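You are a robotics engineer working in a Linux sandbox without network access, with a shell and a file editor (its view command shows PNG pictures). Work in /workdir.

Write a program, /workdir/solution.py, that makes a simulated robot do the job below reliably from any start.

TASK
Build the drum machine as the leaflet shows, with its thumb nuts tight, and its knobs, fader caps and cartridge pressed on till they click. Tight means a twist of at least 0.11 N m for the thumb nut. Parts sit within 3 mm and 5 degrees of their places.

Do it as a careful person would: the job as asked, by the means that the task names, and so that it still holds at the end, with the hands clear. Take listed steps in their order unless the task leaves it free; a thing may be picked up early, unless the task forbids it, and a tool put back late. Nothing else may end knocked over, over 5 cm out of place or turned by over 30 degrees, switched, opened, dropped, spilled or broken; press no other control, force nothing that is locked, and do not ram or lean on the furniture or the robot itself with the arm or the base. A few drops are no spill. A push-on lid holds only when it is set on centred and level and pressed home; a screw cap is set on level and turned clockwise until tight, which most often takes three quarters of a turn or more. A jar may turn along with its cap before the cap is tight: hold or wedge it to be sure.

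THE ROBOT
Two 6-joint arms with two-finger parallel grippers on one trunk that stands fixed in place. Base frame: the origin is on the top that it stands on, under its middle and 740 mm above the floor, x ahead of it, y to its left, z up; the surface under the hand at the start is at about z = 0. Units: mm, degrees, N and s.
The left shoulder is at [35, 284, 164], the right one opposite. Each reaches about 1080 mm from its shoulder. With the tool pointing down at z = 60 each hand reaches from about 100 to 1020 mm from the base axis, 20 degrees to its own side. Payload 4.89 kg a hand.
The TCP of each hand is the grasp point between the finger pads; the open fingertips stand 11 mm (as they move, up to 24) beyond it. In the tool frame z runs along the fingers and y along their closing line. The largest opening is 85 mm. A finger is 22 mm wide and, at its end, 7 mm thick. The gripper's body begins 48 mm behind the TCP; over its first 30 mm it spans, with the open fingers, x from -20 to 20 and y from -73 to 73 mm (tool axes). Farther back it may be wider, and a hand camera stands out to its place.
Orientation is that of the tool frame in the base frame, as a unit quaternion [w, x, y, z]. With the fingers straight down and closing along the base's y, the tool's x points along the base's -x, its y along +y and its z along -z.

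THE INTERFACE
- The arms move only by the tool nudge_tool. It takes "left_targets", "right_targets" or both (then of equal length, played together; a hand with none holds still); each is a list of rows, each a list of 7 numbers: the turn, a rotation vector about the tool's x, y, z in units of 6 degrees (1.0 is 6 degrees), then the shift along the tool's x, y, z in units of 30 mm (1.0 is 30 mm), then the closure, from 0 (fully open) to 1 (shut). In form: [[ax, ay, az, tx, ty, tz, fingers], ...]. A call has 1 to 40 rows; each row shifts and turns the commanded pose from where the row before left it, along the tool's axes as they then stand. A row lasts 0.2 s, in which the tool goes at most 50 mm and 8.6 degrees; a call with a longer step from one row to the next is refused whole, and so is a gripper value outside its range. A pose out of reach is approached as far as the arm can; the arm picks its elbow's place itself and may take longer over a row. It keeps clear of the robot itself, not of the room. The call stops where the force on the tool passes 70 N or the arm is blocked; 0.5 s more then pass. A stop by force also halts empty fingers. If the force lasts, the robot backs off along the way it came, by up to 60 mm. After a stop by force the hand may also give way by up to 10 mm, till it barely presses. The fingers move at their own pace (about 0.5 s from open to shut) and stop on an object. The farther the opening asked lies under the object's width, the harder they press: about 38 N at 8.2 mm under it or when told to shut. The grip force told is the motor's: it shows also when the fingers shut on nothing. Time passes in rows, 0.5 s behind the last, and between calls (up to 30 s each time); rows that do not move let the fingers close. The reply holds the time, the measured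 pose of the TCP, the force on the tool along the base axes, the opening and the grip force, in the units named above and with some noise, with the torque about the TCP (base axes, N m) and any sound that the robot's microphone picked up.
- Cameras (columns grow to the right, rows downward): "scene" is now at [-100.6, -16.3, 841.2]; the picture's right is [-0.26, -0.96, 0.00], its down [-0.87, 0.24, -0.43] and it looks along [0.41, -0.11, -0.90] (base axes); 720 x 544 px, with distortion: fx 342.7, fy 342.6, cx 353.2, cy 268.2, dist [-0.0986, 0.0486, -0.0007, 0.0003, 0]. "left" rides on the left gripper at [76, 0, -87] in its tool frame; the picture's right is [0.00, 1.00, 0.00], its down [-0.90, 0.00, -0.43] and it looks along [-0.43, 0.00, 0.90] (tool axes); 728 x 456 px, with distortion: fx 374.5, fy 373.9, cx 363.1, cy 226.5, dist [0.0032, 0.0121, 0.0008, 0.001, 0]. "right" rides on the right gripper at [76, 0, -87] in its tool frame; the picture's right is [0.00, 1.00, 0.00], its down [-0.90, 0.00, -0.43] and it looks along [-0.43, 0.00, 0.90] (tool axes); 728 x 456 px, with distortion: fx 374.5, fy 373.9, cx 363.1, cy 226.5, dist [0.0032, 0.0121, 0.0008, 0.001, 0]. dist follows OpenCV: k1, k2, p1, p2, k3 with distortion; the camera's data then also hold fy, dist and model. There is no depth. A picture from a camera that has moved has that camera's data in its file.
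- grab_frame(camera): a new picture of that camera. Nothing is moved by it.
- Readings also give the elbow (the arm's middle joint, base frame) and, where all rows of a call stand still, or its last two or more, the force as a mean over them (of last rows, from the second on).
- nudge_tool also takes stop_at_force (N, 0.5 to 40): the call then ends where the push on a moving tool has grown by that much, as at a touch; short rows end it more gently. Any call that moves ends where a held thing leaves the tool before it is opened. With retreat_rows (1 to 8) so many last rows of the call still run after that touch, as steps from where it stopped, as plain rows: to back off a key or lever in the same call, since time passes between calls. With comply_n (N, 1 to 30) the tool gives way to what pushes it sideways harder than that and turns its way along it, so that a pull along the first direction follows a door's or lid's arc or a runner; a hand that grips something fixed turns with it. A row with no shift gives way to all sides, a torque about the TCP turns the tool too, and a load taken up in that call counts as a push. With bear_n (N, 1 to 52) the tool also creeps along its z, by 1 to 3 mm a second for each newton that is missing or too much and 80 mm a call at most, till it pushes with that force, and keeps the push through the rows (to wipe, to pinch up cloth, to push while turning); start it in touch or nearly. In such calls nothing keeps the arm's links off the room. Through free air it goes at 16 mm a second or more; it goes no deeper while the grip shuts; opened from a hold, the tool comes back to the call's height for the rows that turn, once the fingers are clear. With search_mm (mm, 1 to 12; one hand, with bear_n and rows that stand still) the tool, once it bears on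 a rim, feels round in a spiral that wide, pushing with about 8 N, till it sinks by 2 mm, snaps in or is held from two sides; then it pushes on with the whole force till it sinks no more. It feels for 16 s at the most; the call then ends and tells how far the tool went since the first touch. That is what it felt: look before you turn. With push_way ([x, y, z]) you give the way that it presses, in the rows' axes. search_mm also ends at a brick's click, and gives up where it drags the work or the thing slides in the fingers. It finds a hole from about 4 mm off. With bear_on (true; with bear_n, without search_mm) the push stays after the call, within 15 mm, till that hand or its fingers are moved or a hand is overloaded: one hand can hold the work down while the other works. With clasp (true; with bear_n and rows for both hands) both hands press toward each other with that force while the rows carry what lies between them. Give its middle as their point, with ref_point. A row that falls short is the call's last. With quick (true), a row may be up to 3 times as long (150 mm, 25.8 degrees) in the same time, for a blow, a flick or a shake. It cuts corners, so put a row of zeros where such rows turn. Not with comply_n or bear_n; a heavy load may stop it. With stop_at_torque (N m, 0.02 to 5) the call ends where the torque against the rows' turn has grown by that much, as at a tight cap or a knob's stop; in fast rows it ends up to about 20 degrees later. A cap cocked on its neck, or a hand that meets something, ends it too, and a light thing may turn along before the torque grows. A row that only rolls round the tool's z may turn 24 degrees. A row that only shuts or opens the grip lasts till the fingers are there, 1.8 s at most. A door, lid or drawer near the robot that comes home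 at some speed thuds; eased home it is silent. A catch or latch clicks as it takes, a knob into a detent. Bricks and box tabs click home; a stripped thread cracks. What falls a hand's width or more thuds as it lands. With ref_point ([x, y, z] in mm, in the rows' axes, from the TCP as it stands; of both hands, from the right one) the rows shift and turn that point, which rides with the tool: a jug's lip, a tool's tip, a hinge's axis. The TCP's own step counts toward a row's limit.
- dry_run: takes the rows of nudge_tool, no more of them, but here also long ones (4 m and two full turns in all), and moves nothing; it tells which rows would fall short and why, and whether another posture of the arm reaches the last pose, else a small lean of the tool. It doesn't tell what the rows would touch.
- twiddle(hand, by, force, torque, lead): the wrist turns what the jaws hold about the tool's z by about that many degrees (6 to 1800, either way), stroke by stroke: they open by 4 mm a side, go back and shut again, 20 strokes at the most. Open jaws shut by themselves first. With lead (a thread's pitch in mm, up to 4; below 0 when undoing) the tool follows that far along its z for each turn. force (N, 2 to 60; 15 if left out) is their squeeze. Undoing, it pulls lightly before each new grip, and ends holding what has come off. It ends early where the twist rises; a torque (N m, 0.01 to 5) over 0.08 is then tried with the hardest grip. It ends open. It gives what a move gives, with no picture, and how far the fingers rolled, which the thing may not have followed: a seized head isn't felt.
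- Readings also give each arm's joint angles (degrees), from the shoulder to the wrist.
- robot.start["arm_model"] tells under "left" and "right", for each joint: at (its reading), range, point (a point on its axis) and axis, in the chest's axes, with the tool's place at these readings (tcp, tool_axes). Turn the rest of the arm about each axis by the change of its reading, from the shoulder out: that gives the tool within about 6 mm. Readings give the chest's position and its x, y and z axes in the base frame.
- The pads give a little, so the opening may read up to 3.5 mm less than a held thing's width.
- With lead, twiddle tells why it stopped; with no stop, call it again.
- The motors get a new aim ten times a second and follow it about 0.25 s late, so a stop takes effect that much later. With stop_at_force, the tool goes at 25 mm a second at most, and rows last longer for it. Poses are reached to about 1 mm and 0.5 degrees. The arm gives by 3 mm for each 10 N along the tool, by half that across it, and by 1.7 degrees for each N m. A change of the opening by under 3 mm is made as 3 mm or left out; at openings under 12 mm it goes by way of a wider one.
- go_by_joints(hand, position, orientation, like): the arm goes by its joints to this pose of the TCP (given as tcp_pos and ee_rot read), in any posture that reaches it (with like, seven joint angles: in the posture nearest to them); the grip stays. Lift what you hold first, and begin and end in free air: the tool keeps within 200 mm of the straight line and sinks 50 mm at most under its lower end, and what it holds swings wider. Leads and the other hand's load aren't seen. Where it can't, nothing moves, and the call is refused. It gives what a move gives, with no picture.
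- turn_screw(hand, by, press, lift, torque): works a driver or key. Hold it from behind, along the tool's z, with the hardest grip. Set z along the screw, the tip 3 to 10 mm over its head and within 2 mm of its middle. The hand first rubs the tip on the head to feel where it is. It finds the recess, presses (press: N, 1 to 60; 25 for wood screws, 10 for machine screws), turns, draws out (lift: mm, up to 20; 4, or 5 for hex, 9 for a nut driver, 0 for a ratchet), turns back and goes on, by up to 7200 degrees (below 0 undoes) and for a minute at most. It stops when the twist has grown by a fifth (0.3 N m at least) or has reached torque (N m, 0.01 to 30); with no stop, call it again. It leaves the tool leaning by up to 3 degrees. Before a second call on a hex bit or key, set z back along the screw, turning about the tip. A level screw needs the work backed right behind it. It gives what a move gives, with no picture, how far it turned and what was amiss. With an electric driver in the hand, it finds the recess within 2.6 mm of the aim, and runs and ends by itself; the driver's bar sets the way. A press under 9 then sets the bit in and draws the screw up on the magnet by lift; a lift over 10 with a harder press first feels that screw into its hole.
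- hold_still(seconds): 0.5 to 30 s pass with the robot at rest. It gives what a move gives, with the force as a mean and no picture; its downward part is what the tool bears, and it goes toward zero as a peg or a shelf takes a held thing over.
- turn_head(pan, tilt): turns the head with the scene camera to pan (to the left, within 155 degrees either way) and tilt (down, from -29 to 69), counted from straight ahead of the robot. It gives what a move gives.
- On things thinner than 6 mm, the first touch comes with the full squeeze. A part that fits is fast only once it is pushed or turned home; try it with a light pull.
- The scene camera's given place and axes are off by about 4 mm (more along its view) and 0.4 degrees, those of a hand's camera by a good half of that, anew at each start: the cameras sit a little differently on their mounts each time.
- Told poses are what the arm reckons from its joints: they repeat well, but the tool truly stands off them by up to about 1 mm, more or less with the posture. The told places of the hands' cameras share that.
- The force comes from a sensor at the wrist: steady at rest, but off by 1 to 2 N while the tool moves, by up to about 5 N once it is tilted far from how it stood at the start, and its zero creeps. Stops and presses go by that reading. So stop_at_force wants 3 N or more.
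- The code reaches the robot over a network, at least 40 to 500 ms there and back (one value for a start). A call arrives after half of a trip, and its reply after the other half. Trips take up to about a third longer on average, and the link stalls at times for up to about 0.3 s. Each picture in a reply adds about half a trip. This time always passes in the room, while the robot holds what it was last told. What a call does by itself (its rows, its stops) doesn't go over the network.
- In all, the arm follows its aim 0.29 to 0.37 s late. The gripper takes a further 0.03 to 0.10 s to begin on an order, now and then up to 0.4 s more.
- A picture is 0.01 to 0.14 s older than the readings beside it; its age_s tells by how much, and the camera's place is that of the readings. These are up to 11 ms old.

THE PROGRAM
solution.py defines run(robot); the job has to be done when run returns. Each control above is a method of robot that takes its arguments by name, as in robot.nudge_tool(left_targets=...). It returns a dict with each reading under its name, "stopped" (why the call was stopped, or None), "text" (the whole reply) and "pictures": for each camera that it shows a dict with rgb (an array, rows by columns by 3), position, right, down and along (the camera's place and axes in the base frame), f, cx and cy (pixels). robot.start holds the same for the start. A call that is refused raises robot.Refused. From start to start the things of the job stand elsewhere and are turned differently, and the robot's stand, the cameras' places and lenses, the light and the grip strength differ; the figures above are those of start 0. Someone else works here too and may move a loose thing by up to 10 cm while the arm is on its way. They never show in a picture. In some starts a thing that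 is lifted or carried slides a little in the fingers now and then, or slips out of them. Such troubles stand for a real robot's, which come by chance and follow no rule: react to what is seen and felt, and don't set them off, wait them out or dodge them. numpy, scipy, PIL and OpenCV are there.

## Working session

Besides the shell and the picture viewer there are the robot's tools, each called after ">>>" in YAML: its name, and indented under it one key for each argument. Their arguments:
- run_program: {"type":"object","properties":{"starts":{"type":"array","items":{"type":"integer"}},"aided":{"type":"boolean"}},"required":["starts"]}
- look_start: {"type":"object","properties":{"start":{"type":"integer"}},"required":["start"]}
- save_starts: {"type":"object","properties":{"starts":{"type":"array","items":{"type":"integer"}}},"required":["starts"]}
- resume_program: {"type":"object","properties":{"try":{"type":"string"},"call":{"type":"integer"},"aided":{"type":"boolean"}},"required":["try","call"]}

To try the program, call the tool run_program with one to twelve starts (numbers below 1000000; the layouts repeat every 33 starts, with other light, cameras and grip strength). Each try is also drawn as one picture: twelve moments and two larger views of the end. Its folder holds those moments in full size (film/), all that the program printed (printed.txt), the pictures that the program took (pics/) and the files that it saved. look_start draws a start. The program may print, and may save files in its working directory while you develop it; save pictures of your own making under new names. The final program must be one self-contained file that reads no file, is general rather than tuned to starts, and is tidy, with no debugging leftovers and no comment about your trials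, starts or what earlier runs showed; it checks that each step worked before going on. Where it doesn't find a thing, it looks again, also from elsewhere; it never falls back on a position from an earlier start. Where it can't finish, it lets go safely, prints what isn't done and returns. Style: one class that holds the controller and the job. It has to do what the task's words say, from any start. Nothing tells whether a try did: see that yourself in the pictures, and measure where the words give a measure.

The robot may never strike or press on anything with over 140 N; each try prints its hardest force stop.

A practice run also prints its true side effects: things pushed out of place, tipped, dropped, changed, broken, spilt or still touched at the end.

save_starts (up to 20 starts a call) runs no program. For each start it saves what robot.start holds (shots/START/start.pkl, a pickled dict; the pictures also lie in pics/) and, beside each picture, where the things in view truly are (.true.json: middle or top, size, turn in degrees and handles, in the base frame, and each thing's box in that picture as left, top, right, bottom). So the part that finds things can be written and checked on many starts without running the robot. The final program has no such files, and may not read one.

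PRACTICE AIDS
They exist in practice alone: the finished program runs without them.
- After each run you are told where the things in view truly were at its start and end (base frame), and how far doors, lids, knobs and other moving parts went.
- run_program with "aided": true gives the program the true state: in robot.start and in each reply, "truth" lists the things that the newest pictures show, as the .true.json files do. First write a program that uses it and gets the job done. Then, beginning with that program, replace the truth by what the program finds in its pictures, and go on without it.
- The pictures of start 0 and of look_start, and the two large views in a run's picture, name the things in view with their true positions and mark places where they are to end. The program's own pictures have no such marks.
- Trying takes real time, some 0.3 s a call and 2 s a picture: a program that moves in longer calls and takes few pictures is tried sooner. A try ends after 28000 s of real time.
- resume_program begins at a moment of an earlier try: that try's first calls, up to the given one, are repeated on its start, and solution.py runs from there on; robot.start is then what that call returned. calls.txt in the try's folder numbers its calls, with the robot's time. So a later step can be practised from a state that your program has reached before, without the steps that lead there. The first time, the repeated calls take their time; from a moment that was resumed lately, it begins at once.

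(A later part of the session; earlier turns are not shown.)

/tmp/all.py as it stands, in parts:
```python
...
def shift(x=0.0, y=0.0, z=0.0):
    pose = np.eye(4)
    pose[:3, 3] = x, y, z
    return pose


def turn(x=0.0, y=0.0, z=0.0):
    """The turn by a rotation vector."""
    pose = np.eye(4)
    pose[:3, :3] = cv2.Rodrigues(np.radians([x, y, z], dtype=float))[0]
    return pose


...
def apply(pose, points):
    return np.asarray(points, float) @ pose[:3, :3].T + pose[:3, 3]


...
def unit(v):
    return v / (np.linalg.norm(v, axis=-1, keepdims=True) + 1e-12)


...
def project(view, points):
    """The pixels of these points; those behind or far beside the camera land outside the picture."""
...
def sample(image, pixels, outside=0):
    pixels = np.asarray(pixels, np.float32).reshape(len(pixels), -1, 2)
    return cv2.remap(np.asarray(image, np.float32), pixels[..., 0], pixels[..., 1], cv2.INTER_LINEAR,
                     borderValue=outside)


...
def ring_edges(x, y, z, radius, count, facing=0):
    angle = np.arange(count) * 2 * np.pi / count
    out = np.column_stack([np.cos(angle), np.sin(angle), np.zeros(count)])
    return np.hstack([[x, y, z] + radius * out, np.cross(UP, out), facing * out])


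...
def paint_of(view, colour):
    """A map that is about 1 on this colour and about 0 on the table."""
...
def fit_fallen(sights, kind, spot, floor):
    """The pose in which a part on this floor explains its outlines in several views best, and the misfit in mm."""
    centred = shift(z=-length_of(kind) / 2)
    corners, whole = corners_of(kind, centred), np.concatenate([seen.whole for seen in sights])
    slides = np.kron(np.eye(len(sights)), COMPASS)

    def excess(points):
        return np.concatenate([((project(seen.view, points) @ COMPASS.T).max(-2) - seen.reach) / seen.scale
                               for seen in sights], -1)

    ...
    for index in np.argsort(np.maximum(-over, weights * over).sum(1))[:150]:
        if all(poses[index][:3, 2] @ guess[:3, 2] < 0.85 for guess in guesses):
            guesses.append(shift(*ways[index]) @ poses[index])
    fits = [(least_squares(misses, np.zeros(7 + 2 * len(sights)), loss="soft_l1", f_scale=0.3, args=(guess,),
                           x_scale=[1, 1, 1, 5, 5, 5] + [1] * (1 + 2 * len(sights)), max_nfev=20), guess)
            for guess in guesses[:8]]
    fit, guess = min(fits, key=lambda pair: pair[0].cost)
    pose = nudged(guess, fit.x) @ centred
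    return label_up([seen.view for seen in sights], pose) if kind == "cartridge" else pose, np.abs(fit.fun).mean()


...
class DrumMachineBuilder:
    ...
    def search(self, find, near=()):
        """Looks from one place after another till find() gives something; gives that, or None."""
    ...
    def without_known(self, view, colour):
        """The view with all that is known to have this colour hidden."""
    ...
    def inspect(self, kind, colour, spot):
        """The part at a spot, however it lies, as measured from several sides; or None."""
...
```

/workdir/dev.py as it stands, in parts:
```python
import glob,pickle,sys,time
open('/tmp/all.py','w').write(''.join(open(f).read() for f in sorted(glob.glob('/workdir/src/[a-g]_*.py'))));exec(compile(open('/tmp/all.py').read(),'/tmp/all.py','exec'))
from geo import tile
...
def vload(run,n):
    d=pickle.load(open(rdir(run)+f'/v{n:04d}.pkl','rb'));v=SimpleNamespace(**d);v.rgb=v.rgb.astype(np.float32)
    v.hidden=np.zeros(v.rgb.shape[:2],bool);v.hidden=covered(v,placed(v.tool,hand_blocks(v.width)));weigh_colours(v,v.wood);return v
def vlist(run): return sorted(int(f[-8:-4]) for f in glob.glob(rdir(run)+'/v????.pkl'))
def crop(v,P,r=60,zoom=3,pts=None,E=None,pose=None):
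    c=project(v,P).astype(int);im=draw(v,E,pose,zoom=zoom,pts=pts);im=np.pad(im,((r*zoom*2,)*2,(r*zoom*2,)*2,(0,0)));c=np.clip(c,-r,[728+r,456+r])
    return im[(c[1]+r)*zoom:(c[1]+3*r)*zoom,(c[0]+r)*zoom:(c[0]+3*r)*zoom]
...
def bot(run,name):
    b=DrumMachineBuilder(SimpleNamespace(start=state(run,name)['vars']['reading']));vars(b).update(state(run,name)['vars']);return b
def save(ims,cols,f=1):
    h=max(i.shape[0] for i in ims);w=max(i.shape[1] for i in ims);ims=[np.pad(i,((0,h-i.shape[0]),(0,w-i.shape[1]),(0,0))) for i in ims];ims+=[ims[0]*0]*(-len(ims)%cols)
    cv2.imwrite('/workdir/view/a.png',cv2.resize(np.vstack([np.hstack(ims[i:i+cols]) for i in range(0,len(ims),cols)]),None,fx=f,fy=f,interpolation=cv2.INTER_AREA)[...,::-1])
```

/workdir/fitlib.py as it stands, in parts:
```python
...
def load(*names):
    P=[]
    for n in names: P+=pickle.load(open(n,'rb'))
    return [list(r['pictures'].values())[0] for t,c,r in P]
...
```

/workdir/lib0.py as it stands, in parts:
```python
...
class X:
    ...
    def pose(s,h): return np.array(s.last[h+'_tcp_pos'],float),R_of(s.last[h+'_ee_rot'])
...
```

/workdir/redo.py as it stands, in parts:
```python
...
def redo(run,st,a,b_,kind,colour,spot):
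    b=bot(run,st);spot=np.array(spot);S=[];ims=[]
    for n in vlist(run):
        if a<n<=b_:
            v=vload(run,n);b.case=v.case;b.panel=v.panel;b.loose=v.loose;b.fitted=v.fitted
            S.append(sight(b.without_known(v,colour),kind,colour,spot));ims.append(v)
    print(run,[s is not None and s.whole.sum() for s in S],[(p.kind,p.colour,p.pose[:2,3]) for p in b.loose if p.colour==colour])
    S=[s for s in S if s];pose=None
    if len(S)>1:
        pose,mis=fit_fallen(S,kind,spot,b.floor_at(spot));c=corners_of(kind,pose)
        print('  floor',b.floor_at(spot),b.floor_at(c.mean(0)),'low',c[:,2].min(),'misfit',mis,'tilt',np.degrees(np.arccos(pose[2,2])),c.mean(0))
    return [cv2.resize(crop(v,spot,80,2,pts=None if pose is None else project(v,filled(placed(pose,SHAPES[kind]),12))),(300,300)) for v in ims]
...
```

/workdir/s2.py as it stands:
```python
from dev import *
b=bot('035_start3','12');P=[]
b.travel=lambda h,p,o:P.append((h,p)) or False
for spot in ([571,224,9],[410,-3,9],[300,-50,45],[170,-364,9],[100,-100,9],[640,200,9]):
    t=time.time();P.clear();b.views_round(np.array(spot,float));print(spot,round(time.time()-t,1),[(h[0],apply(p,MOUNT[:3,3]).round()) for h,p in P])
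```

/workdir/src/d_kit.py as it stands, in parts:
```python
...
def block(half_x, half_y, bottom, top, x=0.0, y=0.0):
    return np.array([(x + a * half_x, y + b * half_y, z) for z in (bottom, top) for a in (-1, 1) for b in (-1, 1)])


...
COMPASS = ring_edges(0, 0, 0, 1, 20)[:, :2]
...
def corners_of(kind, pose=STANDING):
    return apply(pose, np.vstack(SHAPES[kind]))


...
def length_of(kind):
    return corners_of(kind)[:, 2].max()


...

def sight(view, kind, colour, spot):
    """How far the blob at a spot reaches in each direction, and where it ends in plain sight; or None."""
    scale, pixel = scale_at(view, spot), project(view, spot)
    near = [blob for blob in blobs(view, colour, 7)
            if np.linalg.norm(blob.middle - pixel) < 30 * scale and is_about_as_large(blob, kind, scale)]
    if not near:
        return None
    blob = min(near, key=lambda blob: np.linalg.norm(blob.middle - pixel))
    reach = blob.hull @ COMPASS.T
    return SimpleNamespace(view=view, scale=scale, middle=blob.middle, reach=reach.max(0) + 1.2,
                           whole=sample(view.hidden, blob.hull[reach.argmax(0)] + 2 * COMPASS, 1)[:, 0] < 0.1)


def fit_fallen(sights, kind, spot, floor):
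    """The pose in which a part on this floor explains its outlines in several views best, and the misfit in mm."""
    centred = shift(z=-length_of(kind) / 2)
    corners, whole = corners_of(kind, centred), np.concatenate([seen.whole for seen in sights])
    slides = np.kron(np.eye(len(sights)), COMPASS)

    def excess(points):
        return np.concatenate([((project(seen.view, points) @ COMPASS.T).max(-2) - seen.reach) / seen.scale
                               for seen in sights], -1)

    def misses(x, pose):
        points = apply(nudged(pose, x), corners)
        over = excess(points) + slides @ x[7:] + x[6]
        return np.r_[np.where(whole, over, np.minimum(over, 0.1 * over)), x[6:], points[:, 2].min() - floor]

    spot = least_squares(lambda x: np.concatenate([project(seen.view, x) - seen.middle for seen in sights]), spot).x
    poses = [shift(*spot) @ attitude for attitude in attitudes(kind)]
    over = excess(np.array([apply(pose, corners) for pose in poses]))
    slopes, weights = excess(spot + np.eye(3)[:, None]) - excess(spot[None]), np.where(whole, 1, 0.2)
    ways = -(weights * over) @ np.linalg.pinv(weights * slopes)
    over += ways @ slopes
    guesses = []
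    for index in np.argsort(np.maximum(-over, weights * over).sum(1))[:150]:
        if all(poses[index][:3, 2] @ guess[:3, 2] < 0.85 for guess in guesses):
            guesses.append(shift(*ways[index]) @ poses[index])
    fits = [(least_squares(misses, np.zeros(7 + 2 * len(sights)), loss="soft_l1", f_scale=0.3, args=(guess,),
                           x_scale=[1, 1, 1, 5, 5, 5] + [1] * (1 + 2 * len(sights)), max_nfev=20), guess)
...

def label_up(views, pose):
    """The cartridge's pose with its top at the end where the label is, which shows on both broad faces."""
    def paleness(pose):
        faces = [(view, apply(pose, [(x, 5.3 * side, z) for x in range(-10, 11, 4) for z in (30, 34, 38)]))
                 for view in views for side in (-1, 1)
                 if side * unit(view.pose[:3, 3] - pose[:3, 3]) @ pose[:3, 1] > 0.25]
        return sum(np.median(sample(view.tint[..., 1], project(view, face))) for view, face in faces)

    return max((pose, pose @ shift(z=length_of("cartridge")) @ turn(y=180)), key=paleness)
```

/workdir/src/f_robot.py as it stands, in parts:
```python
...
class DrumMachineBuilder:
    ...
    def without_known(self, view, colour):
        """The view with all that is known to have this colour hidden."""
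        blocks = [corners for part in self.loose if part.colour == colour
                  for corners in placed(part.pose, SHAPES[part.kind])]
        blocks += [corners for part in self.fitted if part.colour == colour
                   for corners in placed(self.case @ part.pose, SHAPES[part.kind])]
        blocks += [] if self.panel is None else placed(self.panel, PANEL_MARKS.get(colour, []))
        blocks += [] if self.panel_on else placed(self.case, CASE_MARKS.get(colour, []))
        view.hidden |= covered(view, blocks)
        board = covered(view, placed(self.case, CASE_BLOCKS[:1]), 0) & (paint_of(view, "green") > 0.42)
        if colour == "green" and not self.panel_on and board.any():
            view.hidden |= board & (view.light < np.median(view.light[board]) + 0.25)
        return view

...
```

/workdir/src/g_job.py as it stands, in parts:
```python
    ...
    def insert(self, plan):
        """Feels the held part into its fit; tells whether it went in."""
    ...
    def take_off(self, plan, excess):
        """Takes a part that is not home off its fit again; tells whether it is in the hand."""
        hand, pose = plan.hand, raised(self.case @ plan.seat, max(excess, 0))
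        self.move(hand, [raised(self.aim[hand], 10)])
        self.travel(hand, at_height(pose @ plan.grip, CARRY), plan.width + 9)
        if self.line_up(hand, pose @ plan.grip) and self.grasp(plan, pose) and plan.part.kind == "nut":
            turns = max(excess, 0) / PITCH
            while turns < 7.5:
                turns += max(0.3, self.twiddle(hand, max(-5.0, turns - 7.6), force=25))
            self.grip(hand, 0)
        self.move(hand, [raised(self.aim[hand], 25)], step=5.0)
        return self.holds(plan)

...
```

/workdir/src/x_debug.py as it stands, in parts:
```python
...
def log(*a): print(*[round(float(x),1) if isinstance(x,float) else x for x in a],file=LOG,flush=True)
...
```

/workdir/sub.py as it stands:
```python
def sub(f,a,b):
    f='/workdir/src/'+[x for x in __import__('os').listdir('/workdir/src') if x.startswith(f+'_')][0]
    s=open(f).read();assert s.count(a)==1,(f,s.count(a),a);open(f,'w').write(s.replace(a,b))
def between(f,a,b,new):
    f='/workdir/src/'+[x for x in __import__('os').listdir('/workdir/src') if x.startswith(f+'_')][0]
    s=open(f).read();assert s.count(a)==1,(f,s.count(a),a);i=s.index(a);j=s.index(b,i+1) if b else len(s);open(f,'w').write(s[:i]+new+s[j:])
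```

```bash
cd /workdir && cat > s1.py <<'EOF'
from dev import *
ims=[]
for run,ns,seat in (('038_start109',(184,188,190),(-4,-55)),('039_start109',(411,414,416),(-4,-55))):
  L=[n for n in vlist(run) if ns[0]-2<=n<=ns[-1]]
  for n in L[-3:]:
    v=vload(run,n);P=v.case@shift(*seat,14)
    def S(pts): 
        px=project(v,pts);return np.r_[np.median(sample(v.tint[...,0],px)),np.median(sample(v.tint[...,1],px)),np.median(sample(v.light,px))]
    top=S(apply(P,block(6,6,30,30)))
    sides=[S(apply(P@turn(z=a),[(x,13.7,z) for x in (-8,0,8) for z in (14,22)])) for a in range(0,360,90) if (P@turn(z=a))[:3,1]@unit(v.pose[:3,3]-P[:3,3])>0.25]
    well=S(apply(v.case,ring_edges(40,-55,14,12,12)[:,:3]));board=S(apply(v.case,[(x,y,14) for x in range(-80,50,10) for y in (22,30)]))
    print(n,'top',top,'sides',*sides,'well',well,'board',board)
    b=bot(run,'06');b.case=v.case;b.panel=v.panel;b.loose=v.loose;b.fitted=v.fitted
    ims.append(cv2.resize(crop(v,P[:3,3],110,1),(300,300)))
    b.without_known(v,'green');m=paint_of(v,'green')>0.42
    v.rgb=np.dstack([v.hidden*160,m*255,v.hidden*160]).astype(np.float32)
    ims.append(cv2.resize(crop(v,P[:3,3],110,1),(300,300)))
save(ims,4,1)
EOF
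python3 s1.py
```

```text
184 top [-1.02 -0.3  -0.14] sides [-0.81 -0.39 -1.36] [-0.91 -0.46 -1.18] well [-0.56  0.06 -0.49] board [0. 0. 0.]
188 top [-1.07 -0.34 -0.28] sides [-1.09 -0.37 -1.16] well [-0.97 -0.25 -0.79] board [-0.44 -0.1  -0.14]
190 top [-1.01 -0.28  0.07] sides [-0.74 -0.3  -1.05] [-0.94 -0.27 -0.76] well [-0.33  0.15  0.03] board [-0.94 -0.17 -0.41]
411 top [-0.99 -0.28 -0.13] sides [-0.86 -0.39 -1.26] [-0.88 -0.46 -1.16] well [-0.57  0.06 -0.49] board [0. 0. 0.]
414 top [-1.09 -0.36 -0.26] sides [-1.07 -0.35 -1.09] well [-0.99 -0.25 -0.77] board [-0.45 -0.11 -0.14]
416 top [-1.   -0.28  0.04] sides [-0.82 -0.36 -1.05] [-0.93 -0.26 -0.77] well [-0.34  0.15  0.01] board [-0.9  -0.16 -0.41]
```

View /workdir/view/a.png

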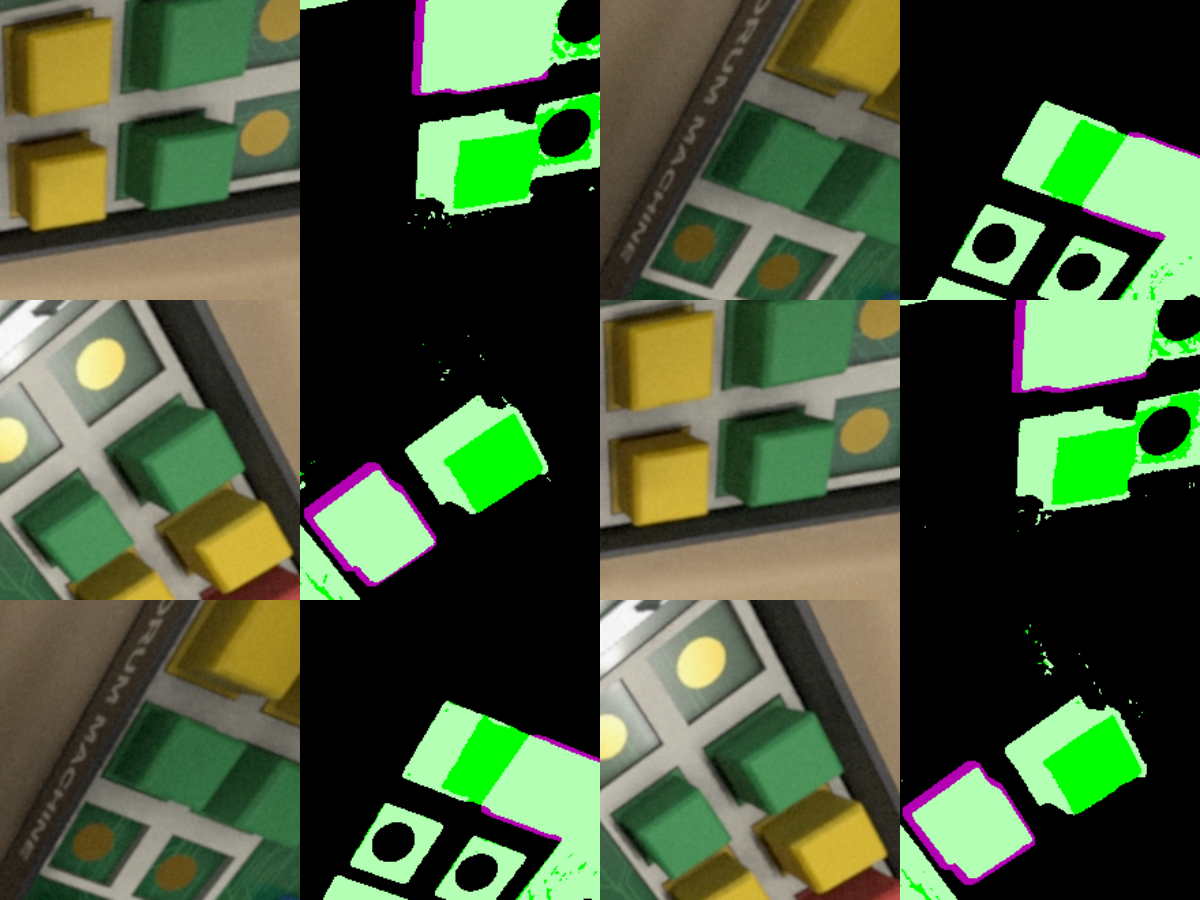

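```bash
cd /workdir && cat > s1.py <<'EOF'
from sub import *
sub('g','''plan.width + 9)''','''plan.width + (6 if excess < 2 else 10))''')
sub('f','''            view.hidden |= board & (view.light < np.median(view.light[board]) + 0.25)''','''            view.hidden |= board & ((view.light < np.median(view.light[board]) + 0.25) | (view.tint[..., 0] > -0.7))''')
sub('d','''    reach = blob.hull @ COMPASS.T
    return SimpleNamespace(view=view, scale=scale, middle=blob.middle, reach=reach.max(0) + 1.2,
                           whole=sample(view.hidden, blob.hull[reach.argmax(0)] + 2 * COMPASS, 1)[:, 0] < 0.1)
''','''    reach = (blob.hull @ COMPASS.T).max(0)
    patch = cv2.fillConvexPoly(np.zeros(view.hidden.shape, np.uint8), blob.hull.astype(np.int32), 1)
    for _ in range(int(2 + 0.15 * length_of(kind) * scale)):
        patch |= cv2.dilate(patch, np.ones((5, 5), np.uint8)) & view.hidden
    return SimpleNamespace(view=view, scale=scale, middle=blob.middle, reach=reach + 1.2,
                           whole=(np.argwhere(patch)[:, ::-1] @ COMPASS.T).max(0) < reach + 1)
''')
EOF
python3 s1.py; cat > s1.py <<'EOF'
from redo import *
ims=redo('038_start109','06',156,165,'pad','green',[206.6,-146.5,45])
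ims+=redo('038_start109','06',180,190,'pad','green',[207.9,-154.5,45])
ims+=redo('039_start109','06',408,416,'pad','green',[207.9,-146,45])
ims+=redo('039_start109','06',554,564,'pad','green',[207.9,-146,45])
for a,b,s in ((416,422,[202.4,-185.5,45]),(425,433,[292.4,-72.2,45]),(433,439,[324,-131.5,45])): redo('039_start109','06',a,b,'pad','green',s)
save(ims,6,.7)
EOF
python3 s1.py 2>&1 | cut -c1-170
```

```text
038_start109 [np.int64(0), np.int64(0), np.int64(1)] [('knob', 'green', array([289.06, 227.45]))]
  floor 14.0 14.0 low 14.117122416465428 misfit 0.48663163829516215 tilt 46.65144109349061 [ 206.02 -147.52   37.78]
038_start109 [np.int64(0), np.int64(0), np.int64(1)] [('knob', 'green', array([289.06, 227.45]))]
  floor 14.0 14.0 low 14.082499461634505 misfit 0.47756631836665236 tilt 48.518396853923335 [ 206.21 -155.4    38.06]
039_start109 [np.int64(0), np.int64(0), np.int64(1)] [('knob', 'green', array([287.72, 227.47]))]
  floor 14.0 14.0 low 14.209567763690838 misfit 0.47906932826222715 tilt 47.564275751054325 [ 205.99 -147.36   37.96]
039_start109 [np.int64(0), np.int64(0), np.int64(0)] [('knob', 'green', array([287.72, 227.47]))]
  floor 14.0 14.0 low 14.270611914180314 misfit 0.4704508414874655 tilt 143.7017482080323 [ 205.6  -146.39   38.22]
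039_start109 [np.int64(0), False, False] [('knob', 'green', array([287.72, 227.47]))]
039_start109 [False, False, False] [('knob', 'green', array([287.72, 227.47]))]
039_start109 [False, False, False] [('knob', 'green', array([287.72, 227.47]))]
```

```bash
cd /workdir && cp src/d_kit.py /tmp/d_try1.py && cat > s1.py <<'EOF'
from sub import *
sub('d','''    """How far the blob at a spot reaches in each direction, and where it ends in plain sight; or None."""''','''    """How far the blob at a spot reaches in each direction, and how much further it may reach unseen; or None."""''')
sub('d','''int(2 + 0.15 * length_of(kind) * scale)''','''int(0.4 * length_of(kind) * scale)''')
sub('d','''whole=(np.argwhere(patch)[:, ::-1] @ COMPASS.T).max(0) < reach + 1)''','''slack=((np.argwhere(patch)[:, ::-1] @ COMPASS.T).max(0) - reach) / scale)''')
sub('d','''    corners, whole = corners_of(kind, centred), np.concatenate([seen.whole for seen in sights])''','''    corners, slack = corners_of(kind, centred), np.concatenate([seen.slack for seen in sights])''')
sub('d','''np.r_[np.where(whole, over, np.minimum(over, 0.1 * over)), x[6:], points[:, 2].min() - floor]''','''np.r_[over - 0.97 * np.clip(over, 0, slack), x[6:], points[:, 2].min() - floor]''')
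sub('d','''np.where(whole, 1, 0.2)''','''np.where(slack < 1, 1, 0.2)''')
EOF
python3 s1.py; sed -i 's/s.whole.sum()/int((s.slack<1).sum())/' redo.py; cat > s1.py <<'EOF'
from redo import *
ims=redo('038_start109','06',156,165,'pad','green',[206.6,-146.5,45])
ims+=redo('038_start109','06',180,190,'pad','green',[207.9,-154.5,45])
ims+=redo('039_start109','06',408,416,'pad','green',[207.9,-146,45])
ims+=redo('039_start109','06',554,564,'pad','green',[207.9,-146,45])
save(ims,6,.7)
EOF
python3 s1.py 2>&1 | cut -c1-170
```

```text
038_start109 [0, 0, 2] [('knob', 'green', array([289.06, 227.45]))]
  floor 14.0 14.0 low 14.662463758164428 misfit 0.23758422189026962 tilt 98.14353447158608 [ 207.9  -148.79   31.78]
038_start109 [0, 0, 1] [('knob', 'green', array([289.06, 227.45]))]
  floor 14.0 14.0 low 14.019822675370671 misfit 0.2184521401786283 tilt 47.37016748991213 [ 207.   -154.64   35.52]
039_start109 [0, 0, 2] [('knob', 'green', array([287.72, 227.47]))]
  floor 14.0 14.0 low 13.870922621957302 misfit 0.24447131943268752 tilt 66.58413551900799 [ 206.92 -148.66   38.12]
039_start109 [0, 0, 1] [('knob', 'green', array([287.72, 227.47]))]
  floor 14.0 14.0 low 13.885153571052905 misfit 0.2080562294377925 tilt 50.42328015822937 [ 206.72 -146.85   35.13]
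```

```bash
cd /workdir && cat > s1.py <<'EOF'
from sub import *
sub('d','''        return np.r_[over - 0.97 * np.clip(over, 0, slack), x[6:], points[:, 2].min() - floor]''','''        heights = points[:, 2] - floor
        return np.r_[over - 0.97 * np.clip(over, 0, slack), x[6:], heights.min(), 0.2 * heights.max()]''')
sub('d','''else pose, np.abs(fit.fun).mean()''','''else pose, np.abs(fit.fun[:-1]).mean()''')
sub('d','''    """The pose in which a part on this floor explains its outlines in several views best, and the misfit in mm."""''','''    """The pose in which a part low on this floor explains its outlines in several views best, and the misfit in mm."""''')
EOF
python3 s1.py; cat > reg.py <<'EOF'
import sys,re,glob,pickle
src=sys.argv[1]
exec(open('dev.py').read().replace('/workdir/src/','/workdir/'+src+'/').replace('/tmp/all.py','/tmp/all_%s.py'%src))
out={}
for f in sorted(glob.glob('runs/03[5789]_*/log.txt')):
    run=f.split('/')[1];step=0;ns=vlist(run)
    for l in open(f):
        m=re.match(r'== (\d+) ',l)
        if m: step=int(m[1])
        m=re.match(r' *!inspect #(\d+)-(\d+) (\w+) (\w+) \[([^\]]*)\](.*)',l)
        if not m: continue
        a,b_,colour,kind=int(m[1]),int(m[2]),m[3],m[4];spot=np.array(m[5].split(),float)
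        t=re.search(r'\[\(\[([^\]]*)\], (\d+)\)',m[6]);T=t and (np.array(t[1].split(','),float),int(t[2]))
        b=bot(run,'%02d'%step);V=[vload(run,n) for n in ns if a<n<=b_]
        if not V: continue
        v=V[0];b.case=v.case;b.panel=v.panel;b.loose=v.loose;b.fitted=v.fitted
        b.views_round=lambda s:V
        try: p=b.inspect(kind,colour,spot)
        except Exception as e: print('ERR',run,a,e);continue
        out[run,a]=(colour,kind,T,p and p.pose)
pickle.dump(out,open('/tmp/reg_%s.pkl'%src,'wb'));print(src,len(out))
EOF
(timeout 560 python3 reg.py src_v5 2>&1 | tail -3 &  timeout 560 python3 reg.py src 2>&1 | tail -3; wait); cat > reg2.py <<'EOF'
from dev import *
A,B=[pickle.load(open('/tmp/reg_%s.pkl'%s,'rb')) for s in ('src_v5','src')]
def d(kind,P): return None if P is None else (apply(P,[0,0,length_of(kind)/2]).round(1),round(np.degrees(np.arccos(P[2,2]))))
same=0
for k in A:
    c,kind,T,a=A[k];b=B[k][3]
    if (a is None)==(b is None) and (a is None or (np.linalg.norm(d(kind,a)[0]-d(kind,b)[0])<1.5 and a[:3,2]@b[:3,2]>0.99)): same+=1;continue
    print(k,c,kind,T,'old',d(kind,a),'new',d(kind,b))
print(same,len(A))
EOF
python3 reg2.py | sed 's/array//g'
```

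```text
src_v5 177
src 177
('035_start29', 177) yellow pad (([ 268., -169.,   34.]), 0) old (([ 269.5, -168.3,   32.2]), 83) new (([ 268. , -168.9,   36.2]), 4)
('035_start29', 369) yellow nut (([ 393., -133.,   45.]), 180) old (([ 392.6, -132.6,   45.5]), 175) new (([ 393.5, -132.8,   41.4]), 22)
('037_start30', 702) orange cartridge None old (([ 314. , -371.9,   57.6]), 89) new None
('038_start108', 321) yellow nut None old (([234.5,   9.5,   7.1]), 12) new (([234.1,   9.7,   6.9]), 0)
('038_start109', 156) green pad None old (([ 208.9, -155.9,   39. ]), 72) new (([ 207.4, -145.3,   32.2]), 100)
('038_start109', 180) green pad None old None new (([ 207.4, -157.1,   37.6]), 49)
('038_start109', 321) green pad None old None new (([ 206.9, -153.3,   32. ]), 100)
('039_start109', 195) yellow pad (([245., -99.,  34.]), 0) old (([245.4, -98.3,  35.2]), 3) new (([247.4, -98.5,  31.7]), 89)
('039_start109', 408) green pad (([ 208., -146.,   29.]), 0) old None new (([ 206.7, -145.3,   32.3]), 100)
('039_start109', 554) green pad (([ 208., -146.,   29.]), 0) old (([ 208.3, -154. ,   38.1]), 74) new (([ 206.7, -145.3,   31.9]), 100)
('039_start20', 206) yellow pad (([ 290., -140.,   34.]), 0) old (([ 290.4, -139.9,   35.7]), 5) new (([ 290.7, -140.1,   34.9]), 13)
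166 177
```

```bash
cd /workdir && mkdir -p src_b src_c && cp src/* src_b/ && cp src/* src_c/ && python3 - <<'EOF'
import re
old=open('/workdir/src_v5/d_kit.py').read();new=open('/workdir/src/d_kit.py').read()
a='def sight(';b='def label_up('
o=old[old.index(a):old.index(b)]
open('/workdir/src_b/d_kit.py','w').write(new[:new.index(a)]+o+new[new.index(b):])
o2=o.replace("        return np.r_[np.where(whole, over, np.minimum(over, 0.1 * over)), x[6:], points[:, 2].min() - floor]","        heights = points[:, 2] - floor\n        return np.r_[np.where(whole, over, np.minimum(over, 0.1 * over)), x[6:], heights.min(), 0.5 * heights.max()]").replace("np.abs(fit.fun).mean()","np.abs(fit.fun[:-1]).mean()")
open('/workdir/src_c/d_kit.py','w').write(new[:new.index(a)]+o2+new[new.index(b):])
EOF
(timeout 560 python3 reg.py src_b 2>&1 | tail -3 &  timeout 560 python3 reg.py src_c 2>&1 | tail -3; wait); for s in src_b src_c; do echo $s; sed "s/'src')/'$s')/" reg2.py > s2.py; python3 s2.py | sed 's/array//g'; done
```

```text
src_b 177
src_c 177
src_b
('038_start109', 156) green pad None old (([ 208.9, -155.9,   39. ]), 72) new (([ 203.5, -147.4,   35.2]), 143)
('038_start109', 180) green pad None old None new (([ 203.1, -155.9,   35.3]), 138)
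('038_start109', 321) green pad None old None new (([ 203.5, -155.4,   35.2]), 142)
('039_start109', 408) green pad (([ 208., -146.,   29.]), 0) old None new (([ 203.3, -146.9,   38.2]), 49)
('039_start109', 554) green pad (([ 208., -146.,   29.]), 0) old (([ 208.3, -154. ,   38.1]), 74) new (([ 206.5, -148.6,   38.9]), 59)
172 177
src_c
('038_start108', 321) yellow nut None old (([234.5,   9.5,   7.1]), 12) new (([234.1,   9.7,   6.8]), 1)
('038_start109', 156) green pad None old (([ 208.9, -155.9,   39. ]), 72) new (([ 202.9, -147. ,   33.8]), 149)
('038_start109', 180) green pad None old None new (([ 202.6, -156.2,   34.7]), 142)
('038_start109', 321) green pad None old None new (([ 203.4, -155.6,   34.9]), 144)
('039_start109', 408) green pad (([ 208., -146.,   29.]), 0) old None new (([ 206.7, -148.6,   32.7]), 159)
('039_start109', 554) green pad (([ 208., -146.,   29.]), 0) old (([ 208.3, -154. ,   38.1]), 74) new (([ 206.9, -148.6,   32.8]), 158)
('039_start20', 130) red pad (([ 253., -100.,   34.]), 0) old (([ 252. , -101. ,   34.9]), 4) new (([ 251.5, -101.8,   33.3]), 3)
170 177
```

```bash
cd /workdir && cp src_c/d_kit.py src/d_kit.py && rm -r src_b src_c && sed -i 's/int((s.slack<1).sum())/s.whole.sum()/' redo.py && python3 - <<'EOF'
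import sys;sys.path.insert(0,'/workdir')
from sub import *
sub('d','''"""The pose in which a part on this floor explains its outlines in several views best, and the misfit in mm."""''','''"""The low pose in which a part on this floor explains its outlines in several views, and the misfit in mm."""''')
EOF
diff src_v5/d_kit.py src/d_kit.py; awk 'length>120{print FILENAME":"FNR": "length": "$0}' src/[a-g]*.py; ./build.sh dev
```

```text
94c94
<     return best if best.count >= 35 and best.share > (0.55 if best.count > 70 else 0.7) else None
---
>     return best if best.count >= 35 and best.share > np.interp(best.count, (35, 70), (0.7, 0.55)) else None
204c204
<     """The pose in which a part on this floor explains its outlines in several views best, and the misfit in mm."""
---
>     """The low pose in which a part on this floor explains its outlines in several views, and the misfit in mm."""
216c216,217
<         return np.r_[np.where(whole, over, np.minimum(over, 0.1 * over)), x[6:], points[:, 2].min() - floor]
---
>         heights = points[:, 2] - floor
>         return np.r_[np.where(whole, over, np.minimum(over, 0.1 * over)), x[6:], heights.min(), 0.5 * heights.max()]
233c234
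<     return label_up([seen.view for seen in sights], pose) if kind == "cartridge" else pose, np.abs(fit.fun).mean()
---
>     return label_up([seen.view for seen in sights], pose) if kind == "cartridge" else pose, np.abs(fit.fun[:-1]).mean()
```

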